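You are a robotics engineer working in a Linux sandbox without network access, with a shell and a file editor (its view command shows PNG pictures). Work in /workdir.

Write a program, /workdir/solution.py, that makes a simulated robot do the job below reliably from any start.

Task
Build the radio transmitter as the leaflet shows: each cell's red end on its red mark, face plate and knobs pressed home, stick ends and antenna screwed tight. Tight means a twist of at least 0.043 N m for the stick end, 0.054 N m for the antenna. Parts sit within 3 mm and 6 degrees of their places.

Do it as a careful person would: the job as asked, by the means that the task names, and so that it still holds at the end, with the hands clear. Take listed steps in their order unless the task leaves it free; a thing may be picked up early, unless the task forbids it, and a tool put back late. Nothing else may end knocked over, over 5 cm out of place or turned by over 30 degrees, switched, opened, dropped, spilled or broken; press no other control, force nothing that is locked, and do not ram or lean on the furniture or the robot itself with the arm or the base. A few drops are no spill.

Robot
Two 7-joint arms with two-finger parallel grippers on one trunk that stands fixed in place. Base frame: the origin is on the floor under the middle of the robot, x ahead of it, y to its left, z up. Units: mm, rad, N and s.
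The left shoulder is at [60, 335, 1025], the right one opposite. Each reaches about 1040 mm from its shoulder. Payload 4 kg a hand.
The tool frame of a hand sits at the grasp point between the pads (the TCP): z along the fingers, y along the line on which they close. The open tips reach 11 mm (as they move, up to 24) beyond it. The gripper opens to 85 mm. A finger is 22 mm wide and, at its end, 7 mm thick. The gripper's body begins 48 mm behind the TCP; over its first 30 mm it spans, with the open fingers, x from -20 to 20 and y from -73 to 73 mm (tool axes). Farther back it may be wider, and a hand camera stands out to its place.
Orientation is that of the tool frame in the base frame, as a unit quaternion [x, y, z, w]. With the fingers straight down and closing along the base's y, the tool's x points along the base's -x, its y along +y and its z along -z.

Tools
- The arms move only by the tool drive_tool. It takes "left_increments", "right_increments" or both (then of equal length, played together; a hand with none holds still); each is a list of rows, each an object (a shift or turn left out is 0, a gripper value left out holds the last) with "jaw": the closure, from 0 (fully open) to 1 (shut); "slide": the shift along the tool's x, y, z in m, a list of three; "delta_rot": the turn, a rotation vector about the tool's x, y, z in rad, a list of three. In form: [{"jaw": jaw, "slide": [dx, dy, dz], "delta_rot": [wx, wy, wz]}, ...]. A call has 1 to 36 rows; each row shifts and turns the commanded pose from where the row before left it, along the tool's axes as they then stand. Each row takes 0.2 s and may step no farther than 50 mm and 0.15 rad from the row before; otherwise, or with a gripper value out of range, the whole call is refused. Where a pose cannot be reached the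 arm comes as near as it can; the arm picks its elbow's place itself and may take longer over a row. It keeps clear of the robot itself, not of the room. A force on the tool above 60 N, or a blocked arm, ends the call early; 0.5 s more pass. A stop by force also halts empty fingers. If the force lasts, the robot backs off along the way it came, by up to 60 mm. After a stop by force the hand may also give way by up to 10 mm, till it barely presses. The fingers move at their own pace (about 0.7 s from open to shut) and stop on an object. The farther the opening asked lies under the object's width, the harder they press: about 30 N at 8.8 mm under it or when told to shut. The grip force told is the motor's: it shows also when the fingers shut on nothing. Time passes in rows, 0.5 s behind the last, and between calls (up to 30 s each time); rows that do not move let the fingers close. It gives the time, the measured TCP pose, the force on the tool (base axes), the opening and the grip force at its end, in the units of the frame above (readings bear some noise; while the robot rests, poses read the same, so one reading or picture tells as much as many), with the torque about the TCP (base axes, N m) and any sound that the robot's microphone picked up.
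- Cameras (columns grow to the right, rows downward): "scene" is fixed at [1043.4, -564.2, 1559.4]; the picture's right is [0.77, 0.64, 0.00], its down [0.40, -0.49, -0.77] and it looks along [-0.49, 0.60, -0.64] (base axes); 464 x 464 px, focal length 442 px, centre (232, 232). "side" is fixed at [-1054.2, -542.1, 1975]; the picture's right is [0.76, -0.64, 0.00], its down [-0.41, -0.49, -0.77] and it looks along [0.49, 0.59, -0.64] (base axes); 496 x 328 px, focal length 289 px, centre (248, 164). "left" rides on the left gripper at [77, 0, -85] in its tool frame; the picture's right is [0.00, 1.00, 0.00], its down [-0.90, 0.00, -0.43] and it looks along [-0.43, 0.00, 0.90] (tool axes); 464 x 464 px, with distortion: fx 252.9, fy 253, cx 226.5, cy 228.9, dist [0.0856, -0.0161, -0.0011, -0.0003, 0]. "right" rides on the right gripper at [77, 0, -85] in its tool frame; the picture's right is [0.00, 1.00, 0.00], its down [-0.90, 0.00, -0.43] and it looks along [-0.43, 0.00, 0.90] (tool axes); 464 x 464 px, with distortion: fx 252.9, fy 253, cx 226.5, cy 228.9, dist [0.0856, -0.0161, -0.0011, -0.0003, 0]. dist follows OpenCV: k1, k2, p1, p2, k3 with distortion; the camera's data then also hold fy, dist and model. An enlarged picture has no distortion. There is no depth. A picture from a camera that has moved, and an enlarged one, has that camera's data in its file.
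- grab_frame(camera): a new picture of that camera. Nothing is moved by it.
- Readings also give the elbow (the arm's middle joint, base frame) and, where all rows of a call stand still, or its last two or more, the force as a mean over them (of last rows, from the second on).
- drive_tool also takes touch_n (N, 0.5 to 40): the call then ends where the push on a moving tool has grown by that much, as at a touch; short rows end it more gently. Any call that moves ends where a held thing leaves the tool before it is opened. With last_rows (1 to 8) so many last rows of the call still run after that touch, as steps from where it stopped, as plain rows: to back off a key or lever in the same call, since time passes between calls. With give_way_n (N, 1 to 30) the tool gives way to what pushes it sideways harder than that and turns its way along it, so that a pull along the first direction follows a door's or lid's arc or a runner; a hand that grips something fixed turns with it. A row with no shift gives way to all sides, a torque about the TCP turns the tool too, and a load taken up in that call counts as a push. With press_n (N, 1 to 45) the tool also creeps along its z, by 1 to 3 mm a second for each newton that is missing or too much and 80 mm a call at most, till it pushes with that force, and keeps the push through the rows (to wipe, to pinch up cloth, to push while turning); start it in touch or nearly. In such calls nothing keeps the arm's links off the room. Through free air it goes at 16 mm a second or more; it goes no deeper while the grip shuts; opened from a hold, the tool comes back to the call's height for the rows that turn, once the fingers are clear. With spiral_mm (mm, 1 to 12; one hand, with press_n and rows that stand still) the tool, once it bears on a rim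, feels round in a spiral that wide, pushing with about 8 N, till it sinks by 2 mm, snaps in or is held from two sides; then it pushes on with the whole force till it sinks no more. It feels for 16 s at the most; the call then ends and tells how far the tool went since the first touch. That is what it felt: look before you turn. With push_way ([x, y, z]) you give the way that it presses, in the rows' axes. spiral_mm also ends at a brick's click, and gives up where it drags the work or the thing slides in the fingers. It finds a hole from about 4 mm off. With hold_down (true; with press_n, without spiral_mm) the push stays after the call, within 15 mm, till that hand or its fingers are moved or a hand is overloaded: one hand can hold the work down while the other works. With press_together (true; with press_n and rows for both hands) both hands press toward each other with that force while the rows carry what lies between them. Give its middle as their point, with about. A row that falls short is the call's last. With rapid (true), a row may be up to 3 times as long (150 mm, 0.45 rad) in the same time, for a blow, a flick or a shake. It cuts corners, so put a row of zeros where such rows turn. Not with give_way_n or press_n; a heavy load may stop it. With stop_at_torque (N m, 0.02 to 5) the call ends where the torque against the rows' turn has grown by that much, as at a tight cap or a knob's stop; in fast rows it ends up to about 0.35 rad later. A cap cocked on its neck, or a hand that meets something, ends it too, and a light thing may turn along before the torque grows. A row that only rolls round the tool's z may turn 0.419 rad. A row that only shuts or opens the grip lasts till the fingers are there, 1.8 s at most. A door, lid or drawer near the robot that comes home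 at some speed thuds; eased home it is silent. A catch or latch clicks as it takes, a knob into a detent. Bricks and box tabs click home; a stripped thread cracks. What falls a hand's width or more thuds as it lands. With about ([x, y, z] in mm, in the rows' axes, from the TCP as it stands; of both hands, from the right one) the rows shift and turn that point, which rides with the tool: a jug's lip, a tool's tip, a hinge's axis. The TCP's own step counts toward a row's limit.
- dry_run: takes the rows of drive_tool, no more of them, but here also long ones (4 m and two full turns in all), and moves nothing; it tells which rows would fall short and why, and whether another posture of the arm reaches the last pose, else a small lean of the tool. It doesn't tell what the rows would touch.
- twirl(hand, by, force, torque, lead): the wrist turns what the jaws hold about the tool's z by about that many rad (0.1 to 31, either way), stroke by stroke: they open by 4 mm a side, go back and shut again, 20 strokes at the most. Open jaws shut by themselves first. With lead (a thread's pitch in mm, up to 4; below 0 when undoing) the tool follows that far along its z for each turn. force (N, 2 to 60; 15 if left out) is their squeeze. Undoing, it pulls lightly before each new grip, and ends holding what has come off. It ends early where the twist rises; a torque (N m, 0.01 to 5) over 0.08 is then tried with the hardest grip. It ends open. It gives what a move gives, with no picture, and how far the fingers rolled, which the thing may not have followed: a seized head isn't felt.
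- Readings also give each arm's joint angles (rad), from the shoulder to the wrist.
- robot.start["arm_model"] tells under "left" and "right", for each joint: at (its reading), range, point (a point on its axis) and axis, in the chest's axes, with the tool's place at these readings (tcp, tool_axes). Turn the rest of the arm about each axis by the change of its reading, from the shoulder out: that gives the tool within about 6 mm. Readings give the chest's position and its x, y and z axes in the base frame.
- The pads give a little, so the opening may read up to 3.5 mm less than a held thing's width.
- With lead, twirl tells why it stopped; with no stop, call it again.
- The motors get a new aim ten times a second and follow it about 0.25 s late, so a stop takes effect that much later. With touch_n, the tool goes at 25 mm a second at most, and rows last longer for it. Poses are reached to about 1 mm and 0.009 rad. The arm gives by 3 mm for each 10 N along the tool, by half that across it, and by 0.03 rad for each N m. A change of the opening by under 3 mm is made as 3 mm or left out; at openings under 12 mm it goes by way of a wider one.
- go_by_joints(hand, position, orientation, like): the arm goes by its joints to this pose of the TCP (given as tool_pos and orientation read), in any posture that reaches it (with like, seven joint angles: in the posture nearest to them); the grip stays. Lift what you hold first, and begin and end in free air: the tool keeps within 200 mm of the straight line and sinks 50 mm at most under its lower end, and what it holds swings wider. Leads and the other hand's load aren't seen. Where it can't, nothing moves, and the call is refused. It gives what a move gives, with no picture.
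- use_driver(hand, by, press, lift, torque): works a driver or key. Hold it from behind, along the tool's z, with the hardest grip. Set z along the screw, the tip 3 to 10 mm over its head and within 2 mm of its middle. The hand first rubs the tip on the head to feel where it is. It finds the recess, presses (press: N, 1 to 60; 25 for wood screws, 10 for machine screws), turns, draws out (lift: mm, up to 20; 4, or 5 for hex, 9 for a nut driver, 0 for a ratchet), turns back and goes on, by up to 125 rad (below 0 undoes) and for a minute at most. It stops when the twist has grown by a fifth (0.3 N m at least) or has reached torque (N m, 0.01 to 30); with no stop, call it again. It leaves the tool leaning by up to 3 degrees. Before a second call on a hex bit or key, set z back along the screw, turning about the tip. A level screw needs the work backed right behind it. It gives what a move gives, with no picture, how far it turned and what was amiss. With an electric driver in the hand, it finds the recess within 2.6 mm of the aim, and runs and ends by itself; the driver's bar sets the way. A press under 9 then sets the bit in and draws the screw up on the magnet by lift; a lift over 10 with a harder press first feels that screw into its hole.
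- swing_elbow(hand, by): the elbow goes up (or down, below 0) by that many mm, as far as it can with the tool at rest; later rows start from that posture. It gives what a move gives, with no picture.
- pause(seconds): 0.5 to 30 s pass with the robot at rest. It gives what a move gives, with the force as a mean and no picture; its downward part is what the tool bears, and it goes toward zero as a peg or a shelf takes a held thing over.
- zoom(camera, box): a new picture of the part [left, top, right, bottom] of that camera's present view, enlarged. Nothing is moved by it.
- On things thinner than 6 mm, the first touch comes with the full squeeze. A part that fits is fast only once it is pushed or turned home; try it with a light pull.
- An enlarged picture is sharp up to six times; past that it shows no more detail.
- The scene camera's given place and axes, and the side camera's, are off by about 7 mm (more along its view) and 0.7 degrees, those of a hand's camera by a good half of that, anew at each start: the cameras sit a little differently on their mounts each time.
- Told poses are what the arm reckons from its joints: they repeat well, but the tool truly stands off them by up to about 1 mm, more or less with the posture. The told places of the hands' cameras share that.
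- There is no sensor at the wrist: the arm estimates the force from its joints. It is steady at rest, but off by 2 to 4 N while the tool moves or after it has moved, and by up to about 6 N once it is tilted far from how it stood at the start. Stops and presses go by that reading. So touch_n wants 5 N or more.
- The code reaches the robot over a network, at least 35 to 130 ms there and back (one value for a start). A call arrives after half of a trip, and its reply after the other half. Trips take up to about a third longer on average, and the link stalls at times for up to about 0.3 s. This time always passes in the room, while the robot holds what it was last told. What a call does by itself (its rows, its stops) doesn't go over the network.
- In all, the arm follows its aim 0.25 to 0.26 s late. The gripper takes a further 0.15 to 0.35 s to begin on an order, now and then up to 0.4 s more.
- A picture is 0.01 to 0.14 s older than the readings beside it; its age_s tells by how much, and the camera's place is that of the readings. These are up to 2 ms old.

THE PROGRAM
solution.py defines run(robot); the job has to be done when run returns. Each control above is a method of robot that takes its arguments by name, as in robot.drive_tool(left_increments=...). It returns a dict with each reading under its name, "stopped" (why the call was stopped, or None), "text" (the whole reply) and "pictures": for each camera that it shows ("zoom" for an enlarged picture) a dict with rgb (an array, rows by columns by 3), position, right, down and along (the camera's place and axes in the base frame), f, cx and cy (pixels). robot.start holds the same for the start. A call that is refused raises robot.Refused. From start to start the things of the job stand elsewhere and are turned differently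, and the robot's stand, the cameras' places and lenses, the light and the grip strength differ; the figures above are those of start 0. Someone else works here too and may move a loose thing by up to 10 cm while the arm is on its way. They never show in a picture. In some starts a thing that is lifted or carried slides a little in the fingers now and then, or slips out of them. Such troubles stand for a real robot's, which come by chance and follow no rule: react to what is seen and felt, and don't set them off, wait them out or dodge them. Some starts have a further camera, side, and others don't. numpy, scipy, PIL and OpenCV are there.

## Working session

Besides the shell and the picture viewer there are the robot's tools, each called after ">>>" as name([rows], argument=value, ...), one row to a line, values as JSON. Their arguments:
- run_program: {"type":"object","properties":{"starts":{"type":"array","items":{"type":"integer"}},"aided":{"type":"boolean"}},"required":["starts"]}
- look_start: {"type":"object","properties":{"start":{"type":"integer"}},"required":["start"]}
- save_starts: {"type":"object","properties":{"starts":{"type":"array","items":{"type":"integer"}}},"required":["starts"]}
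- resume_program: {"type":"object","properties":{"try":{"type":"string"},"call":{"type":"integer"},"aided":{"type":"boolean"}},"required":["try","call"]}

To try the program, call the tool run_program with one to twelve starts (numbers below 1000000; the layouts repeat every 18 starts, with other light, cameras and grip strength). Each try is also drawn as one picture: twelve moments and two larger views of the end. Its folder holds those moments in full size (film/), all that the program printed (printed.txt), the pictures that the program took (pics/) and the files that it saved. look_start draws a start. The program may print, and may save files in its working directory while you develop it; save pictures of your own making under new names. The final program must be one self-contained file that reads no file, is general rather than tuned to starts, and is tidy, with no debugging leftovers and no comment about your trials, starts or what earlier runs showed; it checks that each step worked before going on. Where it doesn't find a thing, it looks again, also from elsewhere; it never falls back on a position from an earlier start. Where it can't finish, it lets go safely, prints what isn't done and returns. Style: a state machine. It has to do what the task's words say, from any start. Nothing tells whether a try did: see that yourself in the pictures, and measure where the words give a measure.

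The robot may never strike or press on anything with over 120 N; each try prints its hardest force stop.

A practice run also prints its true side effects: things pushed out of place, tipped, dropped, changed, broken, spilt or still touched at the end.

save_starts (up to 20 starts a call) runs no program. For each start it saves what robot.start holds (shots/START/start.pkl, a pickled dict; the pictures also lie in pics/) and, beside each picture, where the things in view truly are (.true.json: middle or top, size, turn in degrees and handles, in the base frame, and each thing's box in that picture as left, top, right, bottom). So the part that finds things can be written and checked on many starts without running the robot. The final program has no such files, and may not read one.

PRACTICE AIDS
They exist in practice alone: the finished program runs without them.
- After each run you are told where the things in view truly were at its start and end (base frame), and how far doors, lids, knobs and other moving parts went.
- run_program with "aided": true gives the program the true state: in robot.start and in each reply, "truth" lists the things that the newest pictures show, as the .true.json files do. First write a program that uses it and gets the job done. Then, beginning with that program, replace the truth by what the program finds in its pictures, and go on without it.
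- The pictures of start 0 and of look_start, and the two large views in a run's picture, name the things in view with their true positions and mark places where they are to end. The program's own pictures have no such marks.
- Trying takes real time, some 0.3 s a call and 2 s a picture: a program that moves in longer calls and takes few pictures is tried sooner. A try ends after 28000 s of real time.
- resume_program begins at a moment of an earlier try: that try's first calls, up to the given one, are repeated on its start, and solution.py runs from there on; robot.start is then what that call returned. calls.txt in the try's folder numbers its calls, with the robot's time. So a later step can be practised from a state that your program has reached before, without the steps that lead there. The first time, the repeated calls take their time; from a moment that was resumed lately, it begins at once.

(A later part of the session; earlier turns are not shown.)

```bash
cd /workdir; cat src/h_*.py | head -420
```

```text
# ---------------------------------------------------------------- the job

PATIENCE = 14  # moves and setbacks that one step may take
# spots of the board to look from, and whether to look into the case and off the board too
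SURVEY_SPOTS = [((-135 if i % 2 else -70, y), False) for i, y in enumerate((220, 110, 0, -110, -220, -220, -110, 0, 110, 220))] \
    + [((x, side * y), True) for x, side in ((-30, -1), (-200, 1)) for y in (-290, -145, 0, 145, 290)]
SMALL_KINDS = (GIMBAL, ANTENNA, CELL, DISPLAY, RADIO, MENU_KNOB, STICK_END, TRIM_KNOB)


class State(Enum):
    CALIBRATE = auto()
    CHOOSE = auto()
    SURVEY = auto()
    INSPECT = auto()
    PLAN = auto()
    PICK = auto()
    CARRY = auto()
    SET_DOWN = auto()
    INSERT = auto()
    PRESS = auto()
    SCREW = auto()
    TEST = auto()
    CHECK = auto()
    REVIEW = auto()
    RECOVER = auto()
    FINISH = auto()
    DONE = auto()


@dataclass(eq=False)
class Step:
    """A step of the leaflet: a kind of part, its seat in the case, and how far the work on it has come."""
    kind: Kind
    seat: np.ndarray
    thing: Thing = None
    turns: float = 0.0  # that are left to screw
    fastened: bool = False
    tries: int = 0

    @property
    def done(self):
        return self.thing is not None and self.thing.fitted


def deviation(thing, seat):
    """How far the thing stands beside and over its seat, and by how many degrees it is turned from it."""
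    kind = thing.kind
    way = thing.middle - at(seat, kind.middle)
    if kind.turns == ROUND:
        angle = angle_between(thing.pose[:3, 2], seat[:3, 2])
    else:
        angle = min(np.degrees(norm(turn_of(inv(pose) @ thing.pose))) for pose in variants(kind, seat))
    return norm(way[:2]), way[2], angle


def frame_size(kind):
    """The side of a picture that shows this kind with some room round it."""
    return 1.3 * kind.size + 45


class Job:
    def __init__(self, robot):
        self.robot, self.crew = robot, Crew(robot)
        self.steps, self.step, self.move, self.target = [], Step(None, None), None, None
        self.tried, self.lost = [], []  # grasps that have led nowhere so far; things that were not where they seemed
        self.reviewed = False

    @property
    def bench(self):
        return self.crew.bench

    @property
    def seat(self):
        return self.bench.case @ self.step.seat

    def planner(self, thing):
        return Planner(self.crew.arms, self.bench, thing)

    def run(self):
        state = State.CALIBRATE
        while state is not State.DONE:
            try:
                state = getattr(self, state.name.lower())()
            except (Setback, ValueError, self.robot.Refused) as setback:
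                print(f'{state.name.lower()}: {setback}')
                self.step.tries += 1
                state = State.RECOVER if self.step.tries <= PATIENCE else State.FINISH

    # ------------------------------------------------------------ finding out

    def calibrate(self):
        views = self.crew.calibrate()
        self.steps = [Step(kind, seat) for kind, seat in leaflet(red_ends(views, self.bench.case))]
        return State.CHOOSE

    def choose(self):
        step = next((step for step in self.steps if not step.done), None)
        if step is None:
            return State.FINISH if self.reviewed else State.REVIEW
        if step is not self.step:
            self.step, self.tried = step, []
        if step.thing not in self.bench.things:
            loose = [thing for thing in self.bench.things if thing.kind is step.kind and not thing.fitted]
            if not loose:
                return State.SURVEY
            step.thing = min(loose, key=lambda thing: norm(thing.middle - self.seat[:3, 3]))
        if step.kind is PLATE and not self.reviewed and deviation(step.thing, self.seat)[0] > 150:
            return State.REVIEW
        return State.INSPECT

    def missing(self, kind):
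        return sum(step.kind is kind for step in self.steps) > sum(thing.kind is kind for thing in self.bench.things)

    def lose(self, thing):
        """The thing is not where it was, so nothing is known any more of those that lie loose."""
        self.lost.append(thing)
        self.bench.things = [other for other in self.bench.things if other.fitted]
        raise Setback(f'the {thing.kind.name} is not where it was')

    def survey(self):
        for spot, thorough in SURVEY_SPOTS:
            if any(self.missing(step.kind) for step in self.steps):
                view = self.crew.overview(spot)
                if self.missing(PLATE):
                    self.find_plate(view)
                for kind in SMALL_KINDS:
                    for point in self.bench.leads(view, kind, thorough):
                        if self.missing(kind):
                            self.follow_lead(view.arm, kind, point)
        if self.missing(self.step.kind) and all(thing.fitted for thing in self.bench.things if thing.kind is self.step.kind):
            self.step.tries += 3
            raise Setback(f'the {self.step.kind.name} is not to be seen')
        return State.CHOOSE

    def find_plate(self, view):
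        score, pose = max((search(view, PLATE.outlines[1:], self.bench.case[2, 3] + height) for height in range(-12, 49, 12)),
                          key=score_of)
        if score > FOUND:
            for degrees in (18, 8):
                starts = [pose] + tilts(Thing(PLATE, pose), degrees)
                pose, _ = max((fit([view], PLATE.outlines, start, ASKEW, (6, 4, 3, 2, 1)) for start in starts),
                              key=lambda found: found[1])
            self.bench.things.append(Thing(PLATE, pose))

    def follow_lead(self, arm, kind, point):
        """Takes note of a thing of this kind near the point, if a closer look shows one that could be there."""
        bench = self.bench
        view, floor = arm.picture(point, frame_size(kind)), bench.floor()
        score, thing = bench.recognise([view], kind, point, floor)[0]
        shown = view.shows(moved(inv(view.camera) @ thing.pose, kind.skin)).mean()
        doubt = 0.15 * sum(other.kind is kind and norm(other.middle - thing.middle) < 20 for other in self.lost)
        if score * shown > SURE + min(doubt, 0.3) and bench.clearance(floor, thing.pose, (kind.points + kind.middle) / 2) > -6 \
                and all(norm(thing.middle - other.middle) > 10 for other in bench.things):
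            bench.things.append(thing)

    def inspect(self):
        self.examine(self.step.thing)
        return State.PLAN

    def examine(self, thing):
        """Finds just how the thing lies, from two sides, and from more while it may be the other way round."""
        crew = self.crew
        kind, point, floor = thing.kind, thing.middle, self.bench.floor(thing)
        size = frame_size(kind)
        first = crew.look(point, slanted(14), size)
        if first is None:
            self.lose(thing)
        others = np.vstack([slanted(14), slanted(28)])
        others = others[angle_between(others, point - first.camera[:3, 3]) > 25]
        views = [view for view in (first, crew.look(point, others, size, arms=[first.arm])) if view]
        ways = self.bench.weigh(views, thing, floor)
        if ways[0][0] < CERTAIN:
            ways = self.bench.recognise(views, kind, point, floor, [ways[0][1].pose])
        if ways[0][0] < SURE:
            self.lose(thing)
        for facing in [way.pose[:3, :3] @ kind.mark.facing for _, way in ways if kind.mark]:
            if len(ways) > 1 and abs(facing[2]) < 0.7:
                directions = np.vstack([slanted(45, 16), slanted(58, 16)])
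                view = crew.look(point, directions[unit(directions) @ facing < -0.6], size, 210, [first.arm])
                views += [view] * bool(view)
                ways = self.bench.weigh(views, ways[0][1], floor)
        thing.pose = ways[0][1].pose

    def plan(self):
        step = self.step
        kind, (beside, over, angle) = step.kind, deviation(step.thing, self.seat)
        in_line = beside < 3.5 and angle < 5
        if in_line and (over < 0.45 * kind.entry if kind.fastening == 'set' else step.fastened and over < 3):
            return self.accept()
        step.tries += 1
        if step.tries > PATIENCE:
            return State.FINISH
        if in_line and over < kind.spare + 0.5 * kind.entry and kind.fastening != 'set':
            return State[kind.fastening.upper()]
        self.move = next_move(self.crew.arms, self.bench, step.thing, self.seat, self.tried)
        if self.move.thing is not step.thing:
            self.examine(self.move.thing)
            self.move = next_move(self.crew.arms, self.bench, step.thing, self.seat, self.tried)
        self.tried.append(self.move.take)
        return State.PICK

    def locate_case(self, view):
        """Follows the case, which may slide a little in its nest; the fitted plate stands for it."""
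        crew, bench = self.crew, self.bench
        plate = next((thing for thing in bench.things if thing.kind is PLATE and thing.fitted), None)
        outlines, base = (PLATE.outlines, plate.pose) if plate else (CASE, bench.case)
        load = crew.load and Thing(crew.load.kind, view.tool @ crew.hold)
        heights = widened(bench.heights([thing for thing in bench.things if thing is not crew.load]), 2)
        pose, support = refit(view, outlines, base, IN_NEST, bench.sight(heights, load))
        if support > 0.45:
            bench.move_case(pose @ inv(base))

    def locate_load(self, view):
        """Finds how the thing sits in the fingers, in which it may have slid or turned."""
        crew = self.crew
        kind, middle = crew.load.kind, at(crew.hold, crew.load.kind.middle)
        murk = cv2.erode(view.map('black'), np.ones((7, 7), np.uint8)) * ('black' in kind.colours)
        good = 0.55 if kind is ANTENNA else SURE  # it hardly stands out from the black fingers

        def shows(_, local):
            return view.shows(local, True) & (view.read(murk, view.pixels(local)) < 0.5)

        def attempt(x, z, turn):
            guess = view.tool @ shift(x, 0, z) @ about(middle, spin(Y, turn)) @ crew.hold
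            return fit([view], kind.outlines, guess, IN_HAND, axes=view.tool, shows=shows)

        pose, support = attempt(0, 0, 0)
        if support < good:
            others = (attempt(*slip) for slip in product((-5, 0, 5), (0, 5), (-12, 0, 12)))
            pose, support = max((pose, support + 0.15), *others, key=lambda found: found[1])
        if support < good - 0.12:
            raise Setback(f'the {kind.name} does not sit in the fingers as it should')
        crew.hold = inv(view.tool) @ pose

    # ------------------------------------------------------------ handling

    def pick(self):
        move, crew = self.move, self.crew
        arm, thing, kind = move.arm, move.thing, move.thing.kind
        self.target = inv(self.bench.case) @ move.put @ inv(move.take) @ thing.pose
        if kind is PLATE:
            crew.stand_off(arm, move.put, 80)
            self.locate_case(arm.picture(self.seat[:3, 3], 230))
        crew.stand_off(arm, move.take, 45)
        view = arm.picture(thing.middle, frame_size(kind))
        pose, support = refit(view, kind.outlines, thing.pose, NEARBY, self.bench.sight(self.bench.floor(thing)))
        if support < 0.5:
            self.lose(thing)
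        move.take, thing.pose = pose @ inv(thing.pose) @ move.take, pose
        hover, opening = self.planner(thing).hover(pose, move.take, move.width), move.width + 2 * move.gap
        crew.travel(arm, hover, opening)
        if arm.go(move.take, 4, touch_n=7):
            arm.go(move.take, 2, touch_n=7)
        if arm.pose[2, 3] < move.take[2, 3] + 3.5:
            arm.grip(0)
        if not arm.holds(move.width) or arm.width > opening - 2:
            arm.follow([opening + 3] + line(arm.aim, hover))
            raise Setback(f'the fingers did not close on the {kind.name}')
        error = (inv(arm.pose) @ move.take)[:3, 3]
        crew.load, crew.hold = thing, shift(error * [1, 0, 1]) @ inv(move.take) @ pose
        self.step.fastened = False
        arm.go(hover, 12)
        return State.CARRY

    def put_pose(self):
        """The tool pose that brings the held thing to where it is meant to go."""
        return self.bench.case @ self.target @ inv(self.crew.hold)

    def carry(self):
        """Takes the thing over its place, and corrects for what the camera shows there."""
        move, crew = self.move, self.crew
        arm, kind, planner = move.arm, move.thing.kind, self.planner(move.thing)

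        def hover():
            return planner.hover(self.bench.case @ self.target, self.put_pose(), move.width)

        crew.travel(arm, hover())
        for _ in range(4):
            view = arm.picture(at(arm.pose @ crew.hold, kind.middle), max(frame_size(kind), 125))
            self.locate_load(view)
            if move.to_seat and kind is not PLATE:
                self.locate_case(view)
            move.rise = self.planner(move.thing).rise(self.put_pose(), move.width, 1, kind.drop)
            if move.to_seat and move.rise > kind.drop + 2:
                raise Setback(f'the {kind.name} has slid too far in the fingers')
            change = inv(arm.pose) @ hover()
            arm.go(hover(), 15)
            if norm(change[:3, 3]) < 3.5 and norm(turn_of(change)) < 0.06:
                break
        return State.INSERT if move.to_seat else State.SET_DOWN

    def let_go(self, gap):
        crew, move = self.crew, self.move
        arm, thing = move.arm, move.thing
        thing.pose, crew.load = arm.pose @ crew.hold, None
        arm.release(move.width + 2 * gap)
        arm.go(self.planner(thing).hover(thing.pose, arm.aim, move.width), 15)

    def lower(self, tool):
        """Sets the held thing down by feel, at about this tool pose."""
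        self.move.arm.go(shift(0, 0, 10) @ tool, 4, touch_n=7) or self.move.arm.go(shift(0, 0, -1) @ tool, 1.5, touch_n=5)
        self.let_go(self.move.gap)

    def set_down(self):
        self.lower(self.put_pose())
        self.tried = []
        return State.INSPECT

    def insert(self):
        move, arm, kind = self.move, self.move.arm, self.step.kind
        level = shift(0, 0, kind.spare) @ self.put_pose()
        arm.heard, self.reviewed = '', False

        def entered():
            way = (arm.pose - level)[:3, 3]
            return 'snap' in arm.heard or (way[2] < max(0.5 * kind.entry, move.rise + 1.5) and norm(way[:2]) < 6)

        arm.settle(shift(0, 0, kind.entry + 4) @ level)
        arm.go(shift(0, 0, move.rise - 0.5) @ level, 1.5, touch_n=6)
        if not entered():
            arm.press(8)
        if not entered():
            arm.press(12, spiral_mm=4)
        if not arm.holds(move.width):
            raise Setback(f'the {kind.name} has left the fingers')
        if not entered():
            arm.go(shift(0, 0, 15) @ arm.aim, 8)
            raise Setback(f'the {kind.name} does not go in')
        sunk = level[2, 3] + move.rise - arm.pose[2, 3]
        if move.rise and sunk > 1.2:
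            arm.go(shift(0, 0, sunk) @ arm.aim)
        self.step.turns = kind.thread[0]
        if kind.fastening == 'press':
            arm.press_home()
        self.let_go(RELEASE_GAP)
        self.step.fastened = kind.fastening == 'set' or (kind.fastening == 'press' and 'snap' in arm.heard)
        return State.CHECK if self.step.fastened else State[kind.fastening.upper()]

    def press(self):
        """Presses the part home with the shut finger tips."""
        step = self.step
        arm, tool = self.planner(step.thing).push(self.seat)
        self.crew.travel(arm, shift(0, 0, 16) @ tool, 10)
        arm.grip(0)
        arm.heard = ''
        if arm.go(shift(0, 0, -6) @ tool, 2, touch_n=6):
            arm.press_home()
        step.fastened = 'snap' in arm.heard or abs(arm.pose[2, 3] - tool[2, 3]) < 2
        arm.go(shift(0, 0, 25) @ tool, 10)
        if not step.fastened:
            raise Setback(f'the {step.kind.name} does not snap in')
        return State.CHECK

    def screw(self):
        """Turns the part down its thread and somewhat farther; once it is tight, the pads slip on it."""
        arm, tool, angle = self.planner(self.step.thing).stroke(self.seat)
        self.turn(arm, tool, angle, int(np.ceil((self.step.turns + 0.5) * 360 / angle)))
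        return State.TEST

    def turn(self, arm, tool, angle, count):
        """Makes so many clockwise strokes from this tool pose; the first ones press the part onto its thread."""
        step, bench, kind = self.step, self.bench, self.step.kind
        pitch, width = kind.thread[1], kind.widths[1]
        hover = self.planner(step.thing).hover(shift(0, 0, kind.spare) @ self.seat, tool, width)
        tool = inv(self.seat) @ tool
        self.crew.travel(arm, hover, width + 8)
        self.locate_case(arm.picture(step.thing.middle, 150))
        for stroke in range(count):
            arc = [self.seat @ shift(0, 0, step.turns * pitch) @ spin(Z, -turn) @ tool
                   for turn in np.linspace(0, angle, int(angle / 8) + 2)]
            if stroke == 0 and arm.go(arc[0], 3, touch_n=7) and arm.pose[2, 3] > arc[0][2, 3] + 3:
                raise Setback(f'the fingers do not get round the {kind.name}')
            if stroke < 3 and step.turns:
                arm.follow([arc[0], 0])
                arm.press(4, arc[1:])
            else:
                arm.follow([arc[0], 0] + arc[1:])
            gripped = arm.holds(width)
            arm.follow([width + 8] + arc[-2::-1])
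            if not gripped:
                raise Setback(f'the {kind.name} is not between the fingers')
            step.turns = max(step.turns - angle / 360, 0)
        arm.go(hover, 15)

    def test(self):
        """The part is tight if its flutes stay where they are through a stroke that would put them out of step."""
        step, crew, kind = self.step, self.crew, self.step.kind
        step.thing.pose = self.seat
        arm, tool, angle = self.planner(step.thing).stroke(self.seat)
        pitch, point = 360 / kind.flutes[0], at(self.seat, [0, 0, 10])
        viewpoint = crew.viewpoint(point, np.vstack([slanted(45, 12), slanted(55, 12)]), 190, [arm])
        if viewpoint is None:
            raise Setback(f'the {kind.name} cannot be seen from the side')

        def pattern():
            crew.travel(*viewpoint, OPEN)
            return flute_pattern(arm.picture(point, 70), kind, self.seat)

        before = pattern()
        self.turn(arm, tool, (angle // pitch - 1 / 3) * pitch, 1)
        step.fastened = pattern() @ before > 0.3
        if not step.fastened:
            step.turns = 1.0
            raise Setback(f'the {kind.name} is not tight yet')
        return State.CHECK

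    # ------------------------------------------------------------ making sure

    def seated(self, view, step):
        """Whether the picture shows the step's part in its seat, the right way round."""
        kind, seat, shows = step.kind, self.bench.case @ step.seat, self.bench.sight(self.bench.floor(step.thing))
        pose, support = refit(view, kind.outlines, seat, IN_SEAT, shows)
        beside, over, angle = deviation(Thing(kind, pose), seat)
        twins = (fit([view], kind.outlines, pose @ about(kind.middle, twin), IN_SEAT, shows=shows) for twin in kind.twins)
        return support > 0.5 and np.hypot(beside, over) < 3 and angle < 5 and mark_evidence([view], Thing(kind, pose)) >= 0 \
            and all(other < support + 0.15 for _, other in twins)

    def accept(self):
        self.step.thing.pose, self.step.thing.fitted = self.seat, True
        return State.CHOOSE
```

```bash
cd /workdir; tail -n +420 src/h_*.py; cat src/e_*.py
```

```text
        return State.CHOOSE

    def check(self):
        kind = self.step.kind
        self.step.thing.pose = self.seat
        view = self.crew.look(self.step.thing.middle, slanted(25), frame_size(kind), 210, [self.crew.busy])
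        if view is None or not self.seated(view, self.step):
            raise Setback(f'the {kind.name} does not seem to be in its place')
        return self.accept()

    def review(self):
        """Looks over the inner parts before the plate hides them, and over the outer ones at the end."""
        self.reviewed = True
        plate = next(i for i, step in enumerate(self.steps) if step.kind is PLATE)
        view = self.crew.look(at(self.bench.case, [0, 0, 25]), slanted(12), 240, 300)
        if view:
            self.locate_case(view)
            steps = self.steps[plate:] if self.steps[plate].done else self.steps[:plate]
            for step in [step for step in steps if not self.seated(view, step)]:
                step.thing.fitted = False
        return State.CHOOSE

    def recover(self):
        """Puts back what the hand still holds, and takes the step up again."""
        crew, move = self.crew, self.move
        if crew.load:
            move.arm.grip(0)
            if not move.arm.holds(move.width):
                crew.load = None
                self.lose(move.thing)
            crew.travel(move.arm, self.planner(move.thing).hover(move.thing.pose, move.take, move.width))
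            self.lower(move.take)
        return State.SURVEY if self.steps else State.CALIBRATE

    def finish(self):
        """Lets go of all, clears the hands away, and tells what is not done."""
        crew = self.crew
        for action in (self.recover, crew.put_down, crew.withdraw):
            try:
                action()
            except (Setback, ValueError, self.robot.Refused) as setback:
                print(f'finish: {setback}')
        undone = [step.kind.name for step in self.steps if not step.done] if self.steps else ['all parts']
        print('Not fitted: ' + ', '.join(undone) if undone else 'The transmitter is built.')
        return State.DONE


def run(robot):
    Job(robot).run()
# ---------------------------------------------------------------- the bench and what lies on it

GRID = np.array([900, 1100])
CELL_X, CELL_Y = np.indices(GRID) - GRID[:, None, None] / 2
# how high other people's things may stand beside and behind the board
UNKNOWN = np.float32(np.maximum(np.interp(abs(CELL_Y) - BOARD[:, 1].max(), [2, 16, 36, 52, 110], [TABLE, 45, 55, 95, 105]),
                                np.interp(CELL_X - BOARD[:, 0].max(), [55, 160], [TABLE, 95])))
# spreads of the fits: of a first guess, of a new thing, of one that lies flat, of one seen before, ...
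ROUGH, LOOSE, ASKEW = (8, 8, 2, 4, 4, 25), (8, 8, 4, 10, 10, 25), (6, 6, 10, 6, 6, 3)
FLAT, NEARBY = (4, 4, 0.15, 0.2, 0.2, 10), (2.5, 2.5, 0.6, 0.3, 0.3, 8)
# ... of one in the hand, of one in its seat, and of the case
IN_HAND, IN_SEAT, IN_NEST = (1.5, 0.3, 1.5, 0.7, 5, 0.7), (0.8, 0.8, 1, 1.5, 1.5, 2), (1.5, 1.5, 0.3, 0.1, 0.1, 1)
IN_SIGHT = 0.5  # the share of a loose thing's outline that a picture ought to show
CERTAIN, SURE, FOUND = 1.06, 0.7, 0.5  # the least scores of a flawless fit, of a good one, and of a search


def heights_of(tops):
    """A map in the board's frame, one cell a mm, of how high these convex things stand."""
    heights = np.full(GRID, TABLE, np.float32)
    for top in sorted(tops, key=lambda points: points[:, 2].max()):
        cells = np.rint(top[:, :2] + GRID / 2).astype(np.int32)[:, ::-1]
        cv2.fillConvexPoly(heights, cv2.convexHull(np.ascontiguousarray(cells)), float(top[:, 2].max()))
    return heights


def widened(heights, margin):
    return cv2.dilate(heights, cv2.getStructuringElement(cv2.MORPH_ELLIPSE, (2 * margin + 1,) * 2))


def look_up(heights, points):
    cells = np.clip(points[..., :2] + GRID / 2 + 0.5, 0, GRID - 1).astype(int)
    return heights[cells[..., 0], cells[..., 1]]


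def blobs(view, kind, part, hidden, height):
    """The points at this height where the view has a patch of the colour and size of this part of the kind."""
    mask = np.uint8(view.map(kind.colours[part]) * (1 - hidden) > 0.35)
    if kind is DISPLAY:
        mask = cv2.morphologyEx(mask, cv2.MORPH_CLOSE, np.ones((13, 13), np.uint8))
    extent = np.sort(np.ptp(kind.solids[part], axis=0))
    for contour in cv2.findContours(mask, cv2.RETR_CCOMP, cv2.CHAIN_APPROX_NONE)[0]:
        pixel, size, _ = cv2.minAreaRect(contour)
        point = view.ground(np.array(pixel), height)
        short, long = np.sort(size) * at(inv(view.camera), point)[2] / view.f
        if 0.6 * extent[0] < short < 1.9 * extent[1] and 0.4 < long / extent[2] < 1.9 and cv2.contourArea(contour, True) < 0:
            yield point


def tilts(thing, degrees):
    """The thing's pose, tilted by so much to all sides."""
    return [about(thing.middle, spin(axis, degrees)) @ thing.pose for axis in ring(1, 0, 8)]


def attitudes(kind):
    """Turns, some 25 degrees apart, that cover all the ways in which a thing of this kind may lean."""
    return [spin(Z, yaw) @ spin(Y, tilt) @ spin(Z, roll) for tilt in range(15, 91 if kind.mark else 141, 25)
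            for yaw in np.arange(0, 360, 25 / np.sin(np.radians(tilt))) for roll in np.arange(0, 360 / kind.turns, 23)]


def tint(views, thing, shows):
    """How much the thing's second part, if that has a colour, looks like it where the pictures show it."""
    kind, values = thing.kind, []
    for view in views if kind.colours[1:] else ():
        to_camera = inv(view.camera) @ thing.pose
        points = moved(to_camera, kind.cores[1])
        pixels, cover = view.pixels(points), view.stencil([moved(to_camera, kind.solids[0])])
        values += list(view.read(view.map(kind.colours[1]), pixels[shows(view, points) & (view.read(cover, pixels) < 0.5)]))
    return np.nanmean(values) if values else 0.25 if kind.colours[1:] else 1


def mark_evidence(views, thing):
    """1 if the pictures show the thing's mark where its pose puts it, -1 if they don't, 0 if they can't."""
    mark, votes = thing.kind.mark, 0
    for view in views if mark else ():
        to_camera = inv(view.camera) @ thing.pose
        for _, points, pixels, _ in trace(view, [mark], to_camera, View.shows)[0]:
            centre = mark.points.mean(0)
            inside, outside = (view.pixels(moved(to_camera, points + step * unit(points - centre))) for step in (-1.5, 1.6))
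            if np.percentile(norm(inside - outside, axis=1), 10) > 2:
                inside, outside = (np.nan_to_num([view.read(view.rgb[..., i], side).mean() for i in range(3)])
                                   for side in (inside, outside))
                votes += 1 if norm(inside - outside) > 0.2 * norm(outside) else -1
    return np.sign(votes)


def flute_pattern(view, kind, seat):
    """The light and dark of the flutes that face the camera, along the girth of the seated part."""
    _, radius, low, high = kind.flutes
    pose = fit([view], kind.outlines, seat, IN_SEAT)[0]
    x, y, _ = at(inv(seat), view.camera[:3, 3])
    angles, heights = np.meshgrid(np.arctan2(y, x) + np.linspace(-0.9, 0.9, 100), np.linspace(low, high, 12))
    points = np.stack([radius * np.cos(angles), radius * np.sin(angles), heights], -1)
    profile = np.nan_to_num(view.colours(moved(pose, points))).sum((0, 2))
    return unit(gaussian_filter1d(profile, 1.5) - gaussian_filter1d(profile, 7))


class Bench:
    def __init__(self, case):
        self.case = self.board = case
        self.things = []

    def local(self, points):
        return moved(inv(self.board), points)

    def move_case(self, motion):
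        self.case = motion @ self.case
        for thing in self.things:
            if thing.fitted:
                thing.pose = motion @ thing.pose

    def heights(self, things):
        return heights_of(BOARD_TOPS + [self.local(moved(self.case, top)) for top in CASE_TOPS]
                          + [self.local(solid) for thing in things for solid in thing.solids])

    def floor(self, without=None):
        """The heights of all that a small part may lie on."""
        return self.heights([thing for thing in self.things
                             if (thing.fitted or thing.kind is PLATE) and thing is not without])

    def clearance(self, heights, poses, points):
        """For each pose, how far these points that ride with it stay over the heights."""
        points = moved(inv(self.board) @ poses, points)
        return (points[..., 2] - look_up(heights, points)).min(-1)

    def sight(self, heights, load=None):
        """A test of which points a view shows past the hand, its load and things of these heights."""
        def shows(view, local):
            rays = local[:, None] - np.arange(3, 60, 2.5)[:, None] * unit(local)[:, None]
            free = view.shows(local) & (self.clearance(heights, view.camera, rays) > -1)
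            if load is not None:
                cover = view.stencil([moved(inv(view.camera), solid) for solid in load.solids], 4)
                free &= view.read(cover, view.pixels(local)) < 0.5
            return free
        return shows

    def level(self, floor, point):
        return self.board[2, 3] + np.median(look_up(floor, self.local(point + ring(4, 0, 7))))

    def intrusion(self, heights, kind, pose):
        """How far a thing at about this pose would have to be raised to come clear of the heights."""
        return -self.clearance(heights, np.array([shift(offset) @ pose for offset in (0 * Z, *ring(2.5, 0, 6))]), kind.core).max()

    def rested(self, kind, turn, part, eye, point, floor):
        """Poses, turned so, with this part on the ray from the eye to the point: on the floor, and on what is near."""
        points, centre = moved(turn, kind.points), at(turn, kind.solids[part].mean(0))

        def on_ray(height):
            return eye + (point - eye) * (height - eye[2]) / (point - eye)[2]

        for _ in range(2):
            point = on_ray(self.level(floor, point) + centre[2] - points[:, 2].min())
        lift = self.intrusion(floor, kind, shift(point - centre) @ turn) + 2
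        return [shift(on_ray(point[2] + rise) - centre) @ turn for rise in (0, min(lift, 16))[:1 + (lift > 4)]]

    def flattened(self, thing, floor):
        """The pose in which the thing lies flat, if it is near one."""
        kind, up = thing.kind, Z @ thing.pose[:3, :3]
        ups = np.vstack([np.eye(3), -np.eye(3)])
        if kind.turns == ROUND and abs(up[2]) < 0.5:
            slope = kind.rests[-1][2, 2]
            ups = np.array([np.r_[unit(up[:2]) * np.sqrt(1 - slope ** 2), slope]])
        up = thing.pose[:3, :3] @ ups[(ups @ up).argmax()]
        pose = about(thing.middle, swing(up, Z)) @ thing.pose
        sink = self.level(floor, thing.middle) - moved(pose, kind.points)[:, 2].min()
        return shift(0, 0, sink) @ pose if abs(sink) < 5 and angle_between(up, Z) < 9 else None

    def echoes(self, views, thing):
        """Whether the views show a fitted thing of its kind just where this one is thought to be."""
        rays = unit(np.array([thing.middle - view.camera[:3, 3] for view in views]))
        return any(other.fitted and other.kind is thing.kind and norm(np.cross(other.middle - thing.middle, rays), axis=1).max() < 9
                   for other in self.things)

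    def refine(self, views, kind, guess, floor):
        """A score, and the thing as these views show it near the guess; lying flat counts as likelier."""
        shows, walls = self.sight(floor), self.heights([])

        def rated(start, spread, bonus):
            pose, support = fit(views, kind.outlines, start, spread, shows=shows, least=IN_SIGHT)
            core = self.local(moved(pose, kind.core))
            sunk = max(look_up(floor, core).min() - core[:, 2].min() + 0.5, self.intrusion(walls, kind, pose))
            thing = Thing(kind, pose)
            doubt = 0.1 * np.clip(sunk, 0, 3) + 0.6 * max(0.5 - tint(views, thing, shows), 0) + 0.4 * self.echoes(views, thing)
            return support + bonus - doubt, thing

        free = rated(guess, LOOSE, 0)
        flats = [self.flattened(thing, floor) for thing in (free[1], Thing(kind, guess))]
        return max([free] + [rated(flat, FLAT, 0.15) for flat in flats if flat is not None], key=score_of)

    def patches(self, view, kind, point):
        """The parts of the kind, each with the nearest patch of its colour that no other known thing accounts for."""
        for part, colour in enumerate(kind.colours):
            rivals = [thing.middle for thing in self.things if colour in thing.kind.colours]
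            spots = [spot for spot in blobs(view, kind, part, view.hand(), point[2])
                     if norm(spot - point) <= min([45, *(norm(spot - rival) for rival in rivals)])]
            if spots:
                yield part, min(spots, key=lambda spot: norm(spot - point))

    def recognise(self, views, kind, point, floor, hints=()):
        """The ways in which a thing of this kind may lie near the point, as scores and things, the best first."""
        eye, patches = views[0].camera[:3, 3], list(self.patches(views[0], kind, point))
        spots = patches + [(0, point)] * all(norm(spot - point) > 3 for _, spot in patches)

        def ranked(turns, spots):
            starts = (pose for turn, (part, spot) in product(turns, spots) for pose in self.rested(kind, turn, part, eye, spot, floor))
            fits, distinct = (fit(views[:2], kind.outlines, pose, ROUGH, (5, 3, 1.5), least=IN_SIGHT) for pose in starts), []
            for pose, _ in sorted(fits, key=lambda found: -found[1]):
                if not any((np.abs(deviation(Thing(kind, pose), other)) < [2.5, 2.5, 15]).all() for other in distinct):
                    distinct.append(pose)
            return distinct[:4]

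        def best_of(poses):
            return max((self.refine(views, kind, pose, floor) for pose in poses), key=score_of)

        poses = []
        for rest, tip in product(kind.rests, self.tips(point, kind.size)):
            period = 360 / kind.turns if rest is UPRIGHT else 180 if kind.mark else 360
            poses += ranked((tip @ spin(Z, yaw) @ rest for yaw in np.arange(0, period, 18)), spots)
        best = best_of([*poses, *hints])
        if best[0] < CERTAIN:
            shifted = [shift(offset) @ pose for radius in (4, 10) for offset in ring(radius, 0, 6) for pose in (poses[0], best[1].pose)]
            best = max(best, best_of(shifted), key=score_of)
        if best[0] < 1:
            tilted = [spin(axis, 20) @ frame(pose[:3, :3], 0) for axis in ring(1, 0, 6) for pose in poses[::2]]
            best = max(best, best_of(ranked(tilted, spots)), key=score_of)
        if best[0] < 0.85 and patches and patches[-1][0] == len(kind.colours) - 1:
            best = max(best, best_of(ranked(attitudes(kind), patches[-1:])), key=score_of)
        if best[0] < 1:
            best = max(best, best_of(tilts(best[1], 10)), key=score_of)
        return self.weigh(views, best[1], floor)

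    def weigh(self, views, thing, floor):
        """Of the thing and its twins, those that the views leave possible, with their scores, the best first."""
        kind = thing.kind
        ways = [self.refine(views, kind, thing.pose @ about(kind.middle, twin), floor) for twin in (UPRIGHT, *kind.twins)]
        odds = np.array([score + 0.3 * mark_evidence(views, way) for score, way in ways])
        return [ways[i] for i in np.argsort(-odds) if odds[i] > odds.max() - 0.15]

    def overhang(self, point):
        """How far the point lies beyond the board's edges along x and y, and to which sides."""
        offset = (self.local(point[None])[0] - BOARD.mean(0))[:2]
        return abs(offset) - np.ptp(BOARD, axis=0)[:2] / 2, np.sign(offset)

    def beyond_board(self, point):
        return norm(np.maximum(self.overhang(point)[0], 0))

    def tips(self, point, size):
        """How a thing of this size may lean at the point: not at all, or over an edge of the board."""
        return [UPRIGHT] + [spin(np.cross(Z, side * way), 17) for excess, side, way
                            in zip(*self.overhang(point), self.board[:3, :2].T) if -8 < excess < 0.9 * size]

    def leads(self, view, kind, thorough):
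        """Points where a thing of this kind may lie that is not known yet; at first only on the bare board."""
        points = []
        for part, colour in enumerate(kind.colours[:1 + thorough]):
            known = [thing for thing in self.things if not thorough or colour in thing.kind.colours
                     or not (thing.fitted or thing.kind is PLATE)]
            solids = [solid for thing in known for solid in thing.solids] + [moved(self.case, CASE[0].points)] * (not thorough)
            hidden = np.maximum(view.hand(), view.stencil([moved(inv(view.camera), solid) for solid in solids], 1))
            points = [*blobs(view, kind, part, hidden, self.board[2, 3] + (30 if 'black' in kind.colours else 8)), *points]
        return sorted((point for point in points if self.beyond_board(point) < (160 if thorough else 35)),
                      key=self.beyond_board)
```

```bash
cd /workdir; cat src/d_*.py src/g_*.py
```

```text
# ---------------------------------------------------------------- the arms

SWIVEL = np.radians(25)
GIVE = 0.67  # how far a pressing tool is commanded beyond its place, for each newton


def tip_length(width):
    """How far the finger tips stand beyond the TCP at this opening."""
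    return np.sqrt(57.5 ** 2 - (width / 2 - 5.7) ** 2) - 32.7


def finger_points(width):
    tip, half = tip_length(width), width / 2
    one = np.vstack([block((-11, 11), (half, half + 7), (tip - 4, tip), 4.5),
                     block((-11, 11), (half, half + 7), (tip - 24, tip - 11), 7.5),
                     block((-8, 8), (half + 8, half + 12.5), (tip - 31, tip - 9), 5.5)])
    return np.vstack([one, one * [1, -1, 1]])


def hand_points(width):
    tip, half = tip_length(width), width / 2
    knuckle = block((-16, 16), (half + 10, half + 30), (tip - 55, tip - 36), 10)
    return np.vstack([knuckle, knuckle * [1, -1, 1], block((-18, 18), (-70, 70), (-70, -50), 15),
                      block((-54, -36), (-14, 14), (-120, -76), 20), block((66, 98), (-13, 13), (-105, -77), 17),
                      block((40, 86), (-44, 44), (-150, -122), 25), ring(38, -90, 12), ring(45, -180, 12)])


class Chain:
    """Closed-form inverse kinematics of an arm with a ball shoulder and a ball wrist."""

    def __init__(self, model, chest):
        points, axes = np.array(model['point'], float), np.array(model['axis'], float)
        tool = np.array(model['tool_axes'], float).T
        self.shoulder = np.r_[points[0, :2], points[1, 2]] + chest
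        self.upper, self.fore = norm(points[3] - points[1]), norm(points[5] - points[3])
        self.hand = norm(model['tcp'] - points[5])
        for i in range(6, -1, -1):
            back = spin(axes[i], -np.degrees(model['at'][i]))[:3, :3]
            axes[i + 1:], tool = axes[i + 1:] @ back.T, back @ tool
        self.signs = np.round([axes[i, 1 if i % 2 else 2] for i in range(7)])
        self.tool = np.round(tool)

    @staticmethod
    def euler(m):
        return (np.arctan2(m[..., 1, 2], m[..., 0, 2]), np.arccos(np.clip(m[..., 2, 2], -1, 1)),
                np.arctan2(m[..., 2, 1], -m[..., 2, 0]))

    def posture(self, poses):
        """The joint angles at these poses, and the distance from the shoulder to the wrist."""
        way = poses[..., :3, 3] - self.hand * poses[..., :3, 2] - self.shoulder
        span, way = norm(way, axis=-1, keepdims=True), unit(way)
        up = unit(Z - way * way[..., 2:])
        bend = up * np.cos(SWIVEL) + np.sign(self.shoulder[1]) * np.cross(up, way) * np.sin(SWIVEL)
        reach = np.clip(span, 150, self.upper + self.fore - 0.1)
        along = (self.upper ** 2 - self.fore ** 2 + reach ** 2) / (2 * reach)
        elbow = along * way + np.sqrt(self.upper ** 2 - along ** 2) * bend
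        upper, fore, hinge = unit(elbow), unit(reach * way - elbow), np.cross(bend, way)
        q1, q2, q3 = self.euler(np.stack([np.cross(hinge, upper), hinge, upper], -1))
        q5, q6, q7 = self.euler(np.stack([np.cross(hinge, fore), hinge, fore], -2) @ poses[..., :3, :3] @ self.tool.T)
        flip = abs(q5) > 2.1
        q5, q6, q7 = wrapped(q5 + np.pi * flip), np.where(flip, -q6, q6), wrapped(q7 + np.pi * flip)
        q4 = np.radians(angle_between(upper, fore))
        return np.stack([q1, q2, q3, q4, q5, q6, q7], -1) * self.signs, span[..., 0]

    def strain(self, poses):
        """How awkward these poses are; infinite where they should not be used."""
        joints, span = self.posture(poses)
        q5, q6, q7 = np.moveaxis(abs(joints[..., 4:]), -1, 0)
        spare = self.upper + self.fore - span
        excess = np.stack([(60 - spare) / 45, (400 - span) / 80, (q5 - 1.3) / 0.7, (0.6 - q6) / 0.4,
                           (q6 - 1.6) / 0.3, (q7 - 2.3) / 0.55])
        return np.where(excess.max(0) > 1, np.inf, (np.maximum(excess, 0) ** 2).sum(0))

    def track(self, joints, poses):
        """The wrist's three joints, followed without a break from these angles through the poses."""
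        wrists = [joints[4:]]
        for wrist in self.posture(np.array(poses))[0][:, 4:]:
            steps = wrapped(np.array([wrist, wrist * [1, -1, 1] + [np.pi, 0, np.pi]]) - wrists[-1])
            wrists.append(wrists[-1] + steps[abs(steps).sum(1).argmin()])
        return np.array(wrists)


class Arm:
    def __init__(self, robot, side):
        self.robot, self.side = robot, side
        self.chain = Chain(robot.start['arm_model'][side], robot.start['chest position'])
        self.heard = ''
        self.offset = np.zeros(3)  # added to the told positions, so that both arms agree
        self.read(robot.start)
        self.aim = self.pose
        self.told_mount = inv(self.pose) @ camera_pose(robot.start['pictures'][side])
        self.mount, self.balance = self.told_mount, np.full(3, 1 / 130, np.float32)
        self.outward = np.sign(self.chain.shoulder[1])
        self.rest = shift(self.chain.shoulder + [390, 50 * self.outward, -25]) @ spin(Z, 150 * self.outward) @ FLIPPED

    def read(self, reply):
        rotation = Rotation.from_quat(reply[self.side + '_orientation']).as_matrix()
        self.pose = frame(rotation, reply[self.side + '_tool_pos'] + self.offset)
        self.joints = np.array(reply[self.side + '_joint angles'])
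        self.width, self.squeeze = reply[self.side + '_width'], reply[self.side + '_grasp_force']
        self.heard += ' '.join(text for text in reply['text'].split('\n') if text.startswith('heard'))

    def correct(self, offset):
        self.offset = self.offset + offset
        self.pose, self.aim = shift(offset) @ self.pose, shift(offset) @ self.aim

    def follow(self, steps, **options):
        """Plays poses and openings (numbers) in turn; tells whether a touch or a search ended it."""
        for first in range(0, len(steps), 36):
            rows = []
            for step in steps[first:first + 36]:
                if np.ndim(step):
                    change, self.aim = inv(self.aim) @ step, step
                    rows.append({'slide': (change[:3, 3] / 1000).tolist(), 'delta_rot': turn_of(change).tolist()})
                else:
                    rows.append({'jaw': float(np.clip(1 - step / 85, 0, 1))})
            try:
                reply = self.robot.drive_tool(**{self.side + '_increments': rows}, **options)
            except self.robot.Refused as refusal:
                self.aim = self.pose
                raise Setback(f'a move was refused: {refusal}')
            self.read(reply)
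            short = 'out of reach' in reply['text']
            felt = 'touch_n' in options or 'press_n' in options
            self.aim = blend(self.aim, self.pose, 1 if short or reply['stopped'] or 'press_n' in options else 0.4)
            if short or (reply['stopped'] and not felt):
                raise Setback(f"the {self.side} arm {reply['stopped'] or 'fell short'}")
            if reply['stopped']:
                return True
        return False

    def go(self, goal, stride=40.0, **options):
        return self.follow(line(self.aim, goal, stride), **options)

    def feel_to(self, goal):
        """Goes gently to a goal that ought to be free, and backs off if something is in the way."""
        if self.go(goal, 15, touch_n=12):
            self.go(shift(0, 0, 30) @ self.aim)
            raise Setback(f'something is in the way of the {self.side} hand')

    def settle(self, goal):
        """Goes to the goal, and again while the tool stands beside it."""
        for _ in range(3):
            self.feel_to(goal)
            if norm((self.pose - goal)[:2, 3]) < 0.5:
                return

    def grip(self, width):
        self.follow([width])

    def release(self, width):
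        """Opens to this width, and farther if the fingers still bear on something between them."""
        self.grip(width)
        if self.squeeze > 5 and self.width > width - 1:
            self.grip(self.width + 5)

    def press(self, force, steps=None, **options):
        """Pushes straight down with this force, at rest or through the given poses, and lets up again."""
        way = (-Z @ self.aim[:3, :3]).tolist()
        self.follow(steps or [self.aim] * 5, press_n=force, push_way=way, **options)
        try:
            self.jump(self.pose, self.joints)
        except Setback:
            self.aim = shift(0, 0, -GIVE * force) @ self.pose

    def press_home(self):
        """Pushes firmly, and harder if no snap has been heard."""
        self.press(27)
        if 'snap' not in self.heard:
            self.press(35)

    def holds(self, width):
        return abs(self.width + 1 - width) < 3.5

    def jump(self, goal, joints=None):
        """Goes by the joints, into this posture or else the one that the plans count on."""
        joints = self.chain.posture(goal)[0] if joints is None else joints
        try:
            reply = self.robot.go_by_joints(
                hand=self.side, position=(goal[:3, 3] - self.offset).tolist(), like=joints.tolist(),
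                orientation=Rotation.from_matrix(goal[:3, :3]).as_quat().tolist())
        except self.robot.Refused as refusal:
            raise Setback(f'a move was refused: {refusal}')
        self.read(reply)
        self.aim = self.pose if reply['stopped'] else goal
        if reply['stopped']:
            raise Setback(f"the {self.side} arm {reply['stopped']}")

    def strain(self, poses):
        """How awkward these poses are, with the other arm at rest; infinite where they should not be used."""
        across = -self.outward * poses[..., 1, 3]
        return self.chain.strain(poses) + np.where(across > 190, np.inf, np.maximum(across, 0) / 200)

    def drawn_in(self, pose):
        """The pose, brought toward the shoulder if the arm would be stretched too far."""
        excess = self.chain.posture(pose)[1] - (self.chain.upper + self.chain.fore - 12)
        return shift(1.1 * max(excess, 0) * unit((self.chain.shoulder - pose[:3, 3]) * [1, 1, 0])) @ pose

    def in_posture(self):
        """Whether the wrist is bent and turned about as the plans count on."""
        return abs(self.joints - self.chain.posture(self.pose)[0])[4:].max() < 2

    def glide(self, start, goal, beyond):
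        """A straight path from which the wrist comes to its planned posture beyond the goal, or None."""
        lean = swing(start[:3, 2], goal[:3, 2])
        roll = np.degrees(turn_of(inv(lean @ start) @ goal)[2])
        for turn in (roll, roll - 360 * np.sign(roll)):
            tilt = turn_of(lean)
            count = int(max(norm(goal[:3, 3] - start[:3, 3]) / 40, (norm(tilt) + abs(np.radians(turn))) / 0.13)) + 1
            path = [frame((spin(tilt, np.degrees(t)) @ start @ spin(Z, turn * t))[:3, :3],
                          (1 - t) * start[:3, 3] + t * goal[:3, 3]) for t in np.arange(1, count + 1) / count]
            wrists = self.chain.track(self.joints, path + line(goal, beyond))
            if (abs(wrists).max(0) < [2.6, 1.98, 2.97]).all() and abs(np.diff(wrists, axis=0)).max() < 0.8 \
                    and abs(wrists[-1] - self.chain.posture(beyond)[0][4:]).max() < 0.1:
                return path
        return None

    def fly(self, goal):
        path = self.glide(self.aim, goal, goal)
        self.follow(path) if path else self.jump(goal)

    def picture(self, point=None, size=None):
        """An undistorted picture of the whole view, or of a square of this size round the point."""
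        box = [0, 0, PIXELS, PIXELS]
        if point is not None:
            lens = self.robot.start['pictures'][self.side]
            local = at(inv(self.pose @ self.mount), point)
            ray, (k1, k2) = local[:2] / local[2], lens.get('dist', (0, 0))[:2]
            ray = ray * np.polyval([k2, k1, 1], min(ray @ ray, 2))
            half = np.clip(lens['f'] * size / local[2] / 2, PIXELS / 12 + 1, PIXELS / 2)
            middle = np.clip(lens['f'] * ray + [lens['cx'], lens['cy']], half, PIXELS - half)
            box = np.r_[middle - half, middle + half].astype(int).tolist()
        return View(self, self.robot.zoom(camera=self.side, box=box)['pictures']['zoom'])

    def viewpoints(self, point, direction, distance):
        """The tool poses, one for each roll, at which the camera sees the point along this direction."""
        camera = shift(point - distance * unit(direction)) @ swing(Z, unit(direction))
        return np.array([camera @ spin(Z, roll) @ spin(X, -8) @ inv(self.mount) for roll in range(0, 360, 15)])


# ---------------------------------------------------------------- getting about and looking

OPEN = 85.0
LADEN_HEIGHT, EMPTY_HEIGHT, JUMP_HEIGHT = 60, 100, 190
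FACING_DOWN = spin(Y, -25) @ spin(Z, 180) @ FLIPPED
# roll, heading and lean of the tool, and the camera's distance
CASE_VIEWS = [(180, 0, 25, 270), (90, -20, 25, 300), (10, 0, 12, 300), (260, -20, 25, 300)]


def slanted(degrees, count=8):
    """Downward directions that lean by this much to all sides."""
    return unit(ring(np.tan(np.radians(degrees)), -1, count))


class Crew:
    """Both arms at the bench: one works while the other rests."""

    def __init__(self, robot):
        self.arms = [Arm(robot, side) for side in ('left', 'right')]
        self.bench = self.busy = None
        self.load = self.hold = None  # the thing in the busy hand, and its pose in the tool's frame

    def bulk(self, *widths):
        """Points on the hand at these openings, and on its load."""
        points = [part(width) for width in widths for part in (finger_points, hand_points)]
        return np.vstack(points + ([moved(self.hold, self.load.kind.skin)] if self.load else []))

    def roof(self):
        """The heights that a hand has to stay over on its way."""
        things = [thing for thing in self.bench.things if thing is not self.load]
        return np.maximum(widened(self.bench.heights(things), 12), UNKNOWN) + 8

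    def over(self, heights, pose, points):
        return shift(0, 0, max(-self.bench.clearance(heights, pose, points), 0)) @ pose

    def travel(self, arm, goal, width=None):
        """Takes the hand up, across and down to the goal; on the way it opens to this width."""
        if self.busy not in (arm, None):
            self.withdraw()
        self.busy = arm
        width = width or arm.width
        roof, points = self.roof(), self.bulk(arm.width, width)
        cruise = 0 if norm((goal - arm.aim)[:3, 3]) < 110 else LADEN_HEIGHT if self.load else EMPTY_HEIGHT
        opening = [width] * bool(abs(width - arm.width) > 1.5)
        for extra in range(0, 151, 25):
            heights = np.maximum(roof + extra, cruise)
            start, end = (arm.drawn_in(self.over(heights, pose, points)) for pose in (arm.aim, goal))
            path = arm.glide(start, end, goal)
            if path is None:
                break
            if self.bench.clearance(roof, np.array(path), points).min() > -4:
                arm.follow(line(arm.aim, start) + opening + path)
                self.descend(goal)
                if arm.in_posture():
                    return
                break
        heights = np.full(GRID, JUMP_HEIGHT)
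        start, end = (arm.drawn_in(self.over(heights, pose, np.zeros((1, 3)))) for pose in (arm.aim, goal))
        arm.follow(line(arm.aim, start) + opening)
        try:
            arm.jump(end, arm.chain.posture(goal)[0])
        except Setback:
            arm.fly(arm.drawn_in(frame(arm.rest[:3, :3], (start + end + arm.rest)[:3, 3] / 3)))
            arm.fly(end)
        self.descend(goal)

    def descend(self, goal):
        """Comes down to the goal; by feel where it may meet something that is not known."""
        arm = self.busy
        safe = self.over(np.full(GRID, LADEN_HEIGHT), goal, self.bulk(arm.width))
        if arm.pose[2, 3] > safe[2, 3] + 10:
            arm.go(safe)
        if norm((goal - arm.aim)[:3, 3]) > 1.5:
            arm.feel_to(goal)

    def stand_off(self, arm, tool, distance):
        """Takes the open hand to where it looks at what it would hold at this tool pose."""
        self.travel(arm, arm.drawn_in(self.over(self.roof(), tool @ shift(0, 0, -distance), self.bulk(OPEN))), OPEN)

    def put_down(self):
        """Lowers the load, if there is one, till it rests on something, and lets it go."""
        if self.load:
            self.load = None
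            self.busy.go(shift(0, 0, -200) @ self.busy.aim, 4, touch_n=6)
            self.busy.grip(self.busy.width + 10)

    def withdraw(self):
        if self.busy and self.bench:
            self.travel(self.busy, self.busy.rest, OPEN)

    def viewpoint(self, point, directions, distance, arms=None):
        """The arm and the tool pose that see the point best along one of these directions, or None."""
        heights = self.bench.heights([thing for thing in self.bench.things if norm(thing.middle - point) > 12])
        rays = point - np.arange(14, 140, 4.0)[:, None] * unit(directions)[:, None]
        hidden = self.bench.clearance(heights, np.eye(4), rays) < 0
        roof, points, best = self.roof(), self.bulk(OPEN), (np.inf, None)
        for arm, (direction, blocked) in product(arms or self.arms, zip(directions, hidden)):
            tools = arm.viewpoints(point, direction, distance)
            costs = arm.strain(tools) + 0.3 * abs(arm.chain.posture(tools)[0][:, 4:] - arm.joints[4:]).sum(1) \
                + np.where(self.bench.clearance(roof, tools, points) < 0, np.inf, 0) + (arm is not self.busy) + 5 * blocked
            if costs.min() < best[0]:
                best = (costs.min(), (arm, tools[costs.argmin()]))
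        return best[1]

    def look(self, point, directions, size, distance=240, arms=None):
        """An enlarged picture of the point along one of these directions, or None if no hand gets there."""
        found = self.viewpoint(point, directions, distance, arms)
        if found is None:
            return None
        self.travel(*found, OPEN)
        return self.busy.picture(point, size)

    def overview(self, spot):
        """A picture of all that lies round this spot of the board."""
        goal = shift(at(self.bench.board, [*spot, 200])) @ FACING_DOWN
        arm = min(self.arms, key=lambda arm: arm.strain(goal) + (arm is not self.busy))
        self.travel(arm, arm.drawn_in(goal), OPEN)
        return arm.picture()

    def calibrate(self):
        """Finds the case, and where each camera truly sits on its hand; gives the pictures of the case."""
        for arm in self.arms:
            arm.jump(arm.rest)
        self.bench = self.busy = None
        cases, views = [], []
        for arm in self.arms:
            goal = shift(560, 200 * arm.outward, 950) @ FACING_DOWN
            self.travel(arm, goal) if self.bench else arm.fly(goal)
            self.busy, fingers = arm, []
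            for width, size in ((14, 70), (OPEN, 135)):
                arm.grip(width)
                fingers.append(arm.picture(arm.pose[:3, 3], size))
            fit_mount(arm, fingers)
            self.bench = self.bench or Bench(self.find_case(arm))
            views = self.case_views(arm)
            cases.append(fit_mount_and_case(arm, fingers, views, self.bench.case))
        self.bench = Bench(blend(*cases, 0.5))
        for arm, case in zip(self.arms, cases):
            arm.correct((self.bench.case - case)[:3, 3])
        return views

    def find_case(self, arm):
        for x, y in product((600, 520, 680), (40, 200, -120)):
            arm.fly(arm.drawn_in(shift(x, y * arm.outward, 960) @ FACING_DOWN))
            view = arm.picture()
            score, pose = max((search(view, FRAMES, height) for height in range(704, 801, 8)), key=score_of)
            if score > FOUND:
                return pose
        raise Setback('the case is not to be seen')

    def case_views(self, arm):
        middle, views = at(self.bench.case, [0, 0, 18]), []
        for roll, heading, lean, distance in CASE_VIEWS:
            turn = spin(Z, arm.outward * heading) @ spin(Y, -lean) @ spin(Z, arm.outward * (roll - heading)) @ FLIPPED
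            goal = shift(middle - at(turn @ arm.mount @ spin(X, 8), distance * Z)) @ turn
            if np.isfinite(arm.chain.strain(goal)):
                self.travel(arm, goal)
                views.append(arm.picture(middle, 250))
        return views


def finger_sights(fingers, mount):
    return [(view, finger_patches(min(view.width, OPEN)), lambda x: inv(mount(x)), lambda _, points: True)
            for view in fingers]


def fit_mount(arm, fingers):
    """Corrects the camera's place on the hand till the fingers are where the pictures show them."""
    across = np.arange(-14, 15)
    tools = scatter(inv(arm.told_mount), across, across, np.arange(-18, 19, 1.5), [-1, 0, 1])
    scores = sum(agreement(view, patches, tools, 0.5) for view, patches, _, _ in finger_sights(fingers, None))
    guess = inv(tools[scores.argmax()])
    x, support = align(finger_sights(fingers, lambda x: nudge(x) @ guess), [3, 3, 3, 0.4, 0.4, 0.4], (1.5, 1.2, 1, 0.7, 0.5))
    arm.mount = nudge(x) @ guess
    if support < 0.4:
        raise Setback(f'the {arm.side} camera does not show its fingers')


def fit_mount_and_case(arm, fingers, views, guess):
    """Turns the camera about the fingers till all its pictures agree on one pose of the case, and gives that."""
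    if len(views) < 2:
        raise Setback(f'the {arm.side} camera does not get round the case')
    across, first = np.arange(-10, 11), arm.mount
    cases = scatter(guess, across, across, [-8, -4, 0, 4, 8], [-2, -1, 0, 1, 2])
    guess = cases[agreement(views[0], FRAMES, inv(views[0].camera) @ cases, 0.8).argmax()]

    def mount(x):
        return about([11, 0, 5], nudge(x[:6])) @ first

    def case(x):
        return guess @ nudge([*x[6:9], 0, 0, x[9]])

    sights = [(view, CASE, lambda x, tool=view.tool: inv(tool @ mount(x)) @ case(x), View.shows) for view in views]
    x, support = align(finger_sights(fingers, mount) + sights, [0.03] * 3 + [1, 1, 1, 5, 5, 5, 2], (4, 3, 3, 2, 1.5, 1, 0.7))
    if support < 0.5:
        raise Setback(f'the {arm.side} camera does not show the case')
    arm.mount = mount(x)
    wood = moved(case(x), corners(range(-150, 111, 10), (-104, -100, 100, 104), [0]))
    arm.balance = np.float32(WOOD / np.nanmedian(np.vstack([view.colours(wood) for view in views]), axis=0))
    return case(x)


def red_ends(views, case):
    """For each cell's bay, to which side along the case's y its red mark lies."""
    def redness(bay, side):
        mark = moved(case, corners(range(-6, 7, 2), range(-4, 5, 2), [10]) + [bay[0], bay[1] + 27 * side, 0])
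        red, green, _ = np.nanmean(np.vstack([view.colours(mark) for view in views]), axis=0)
        return red / green

    return [max((-1, 1), key=lambda side: redness(bay, side)) for bay in BAYS]
```

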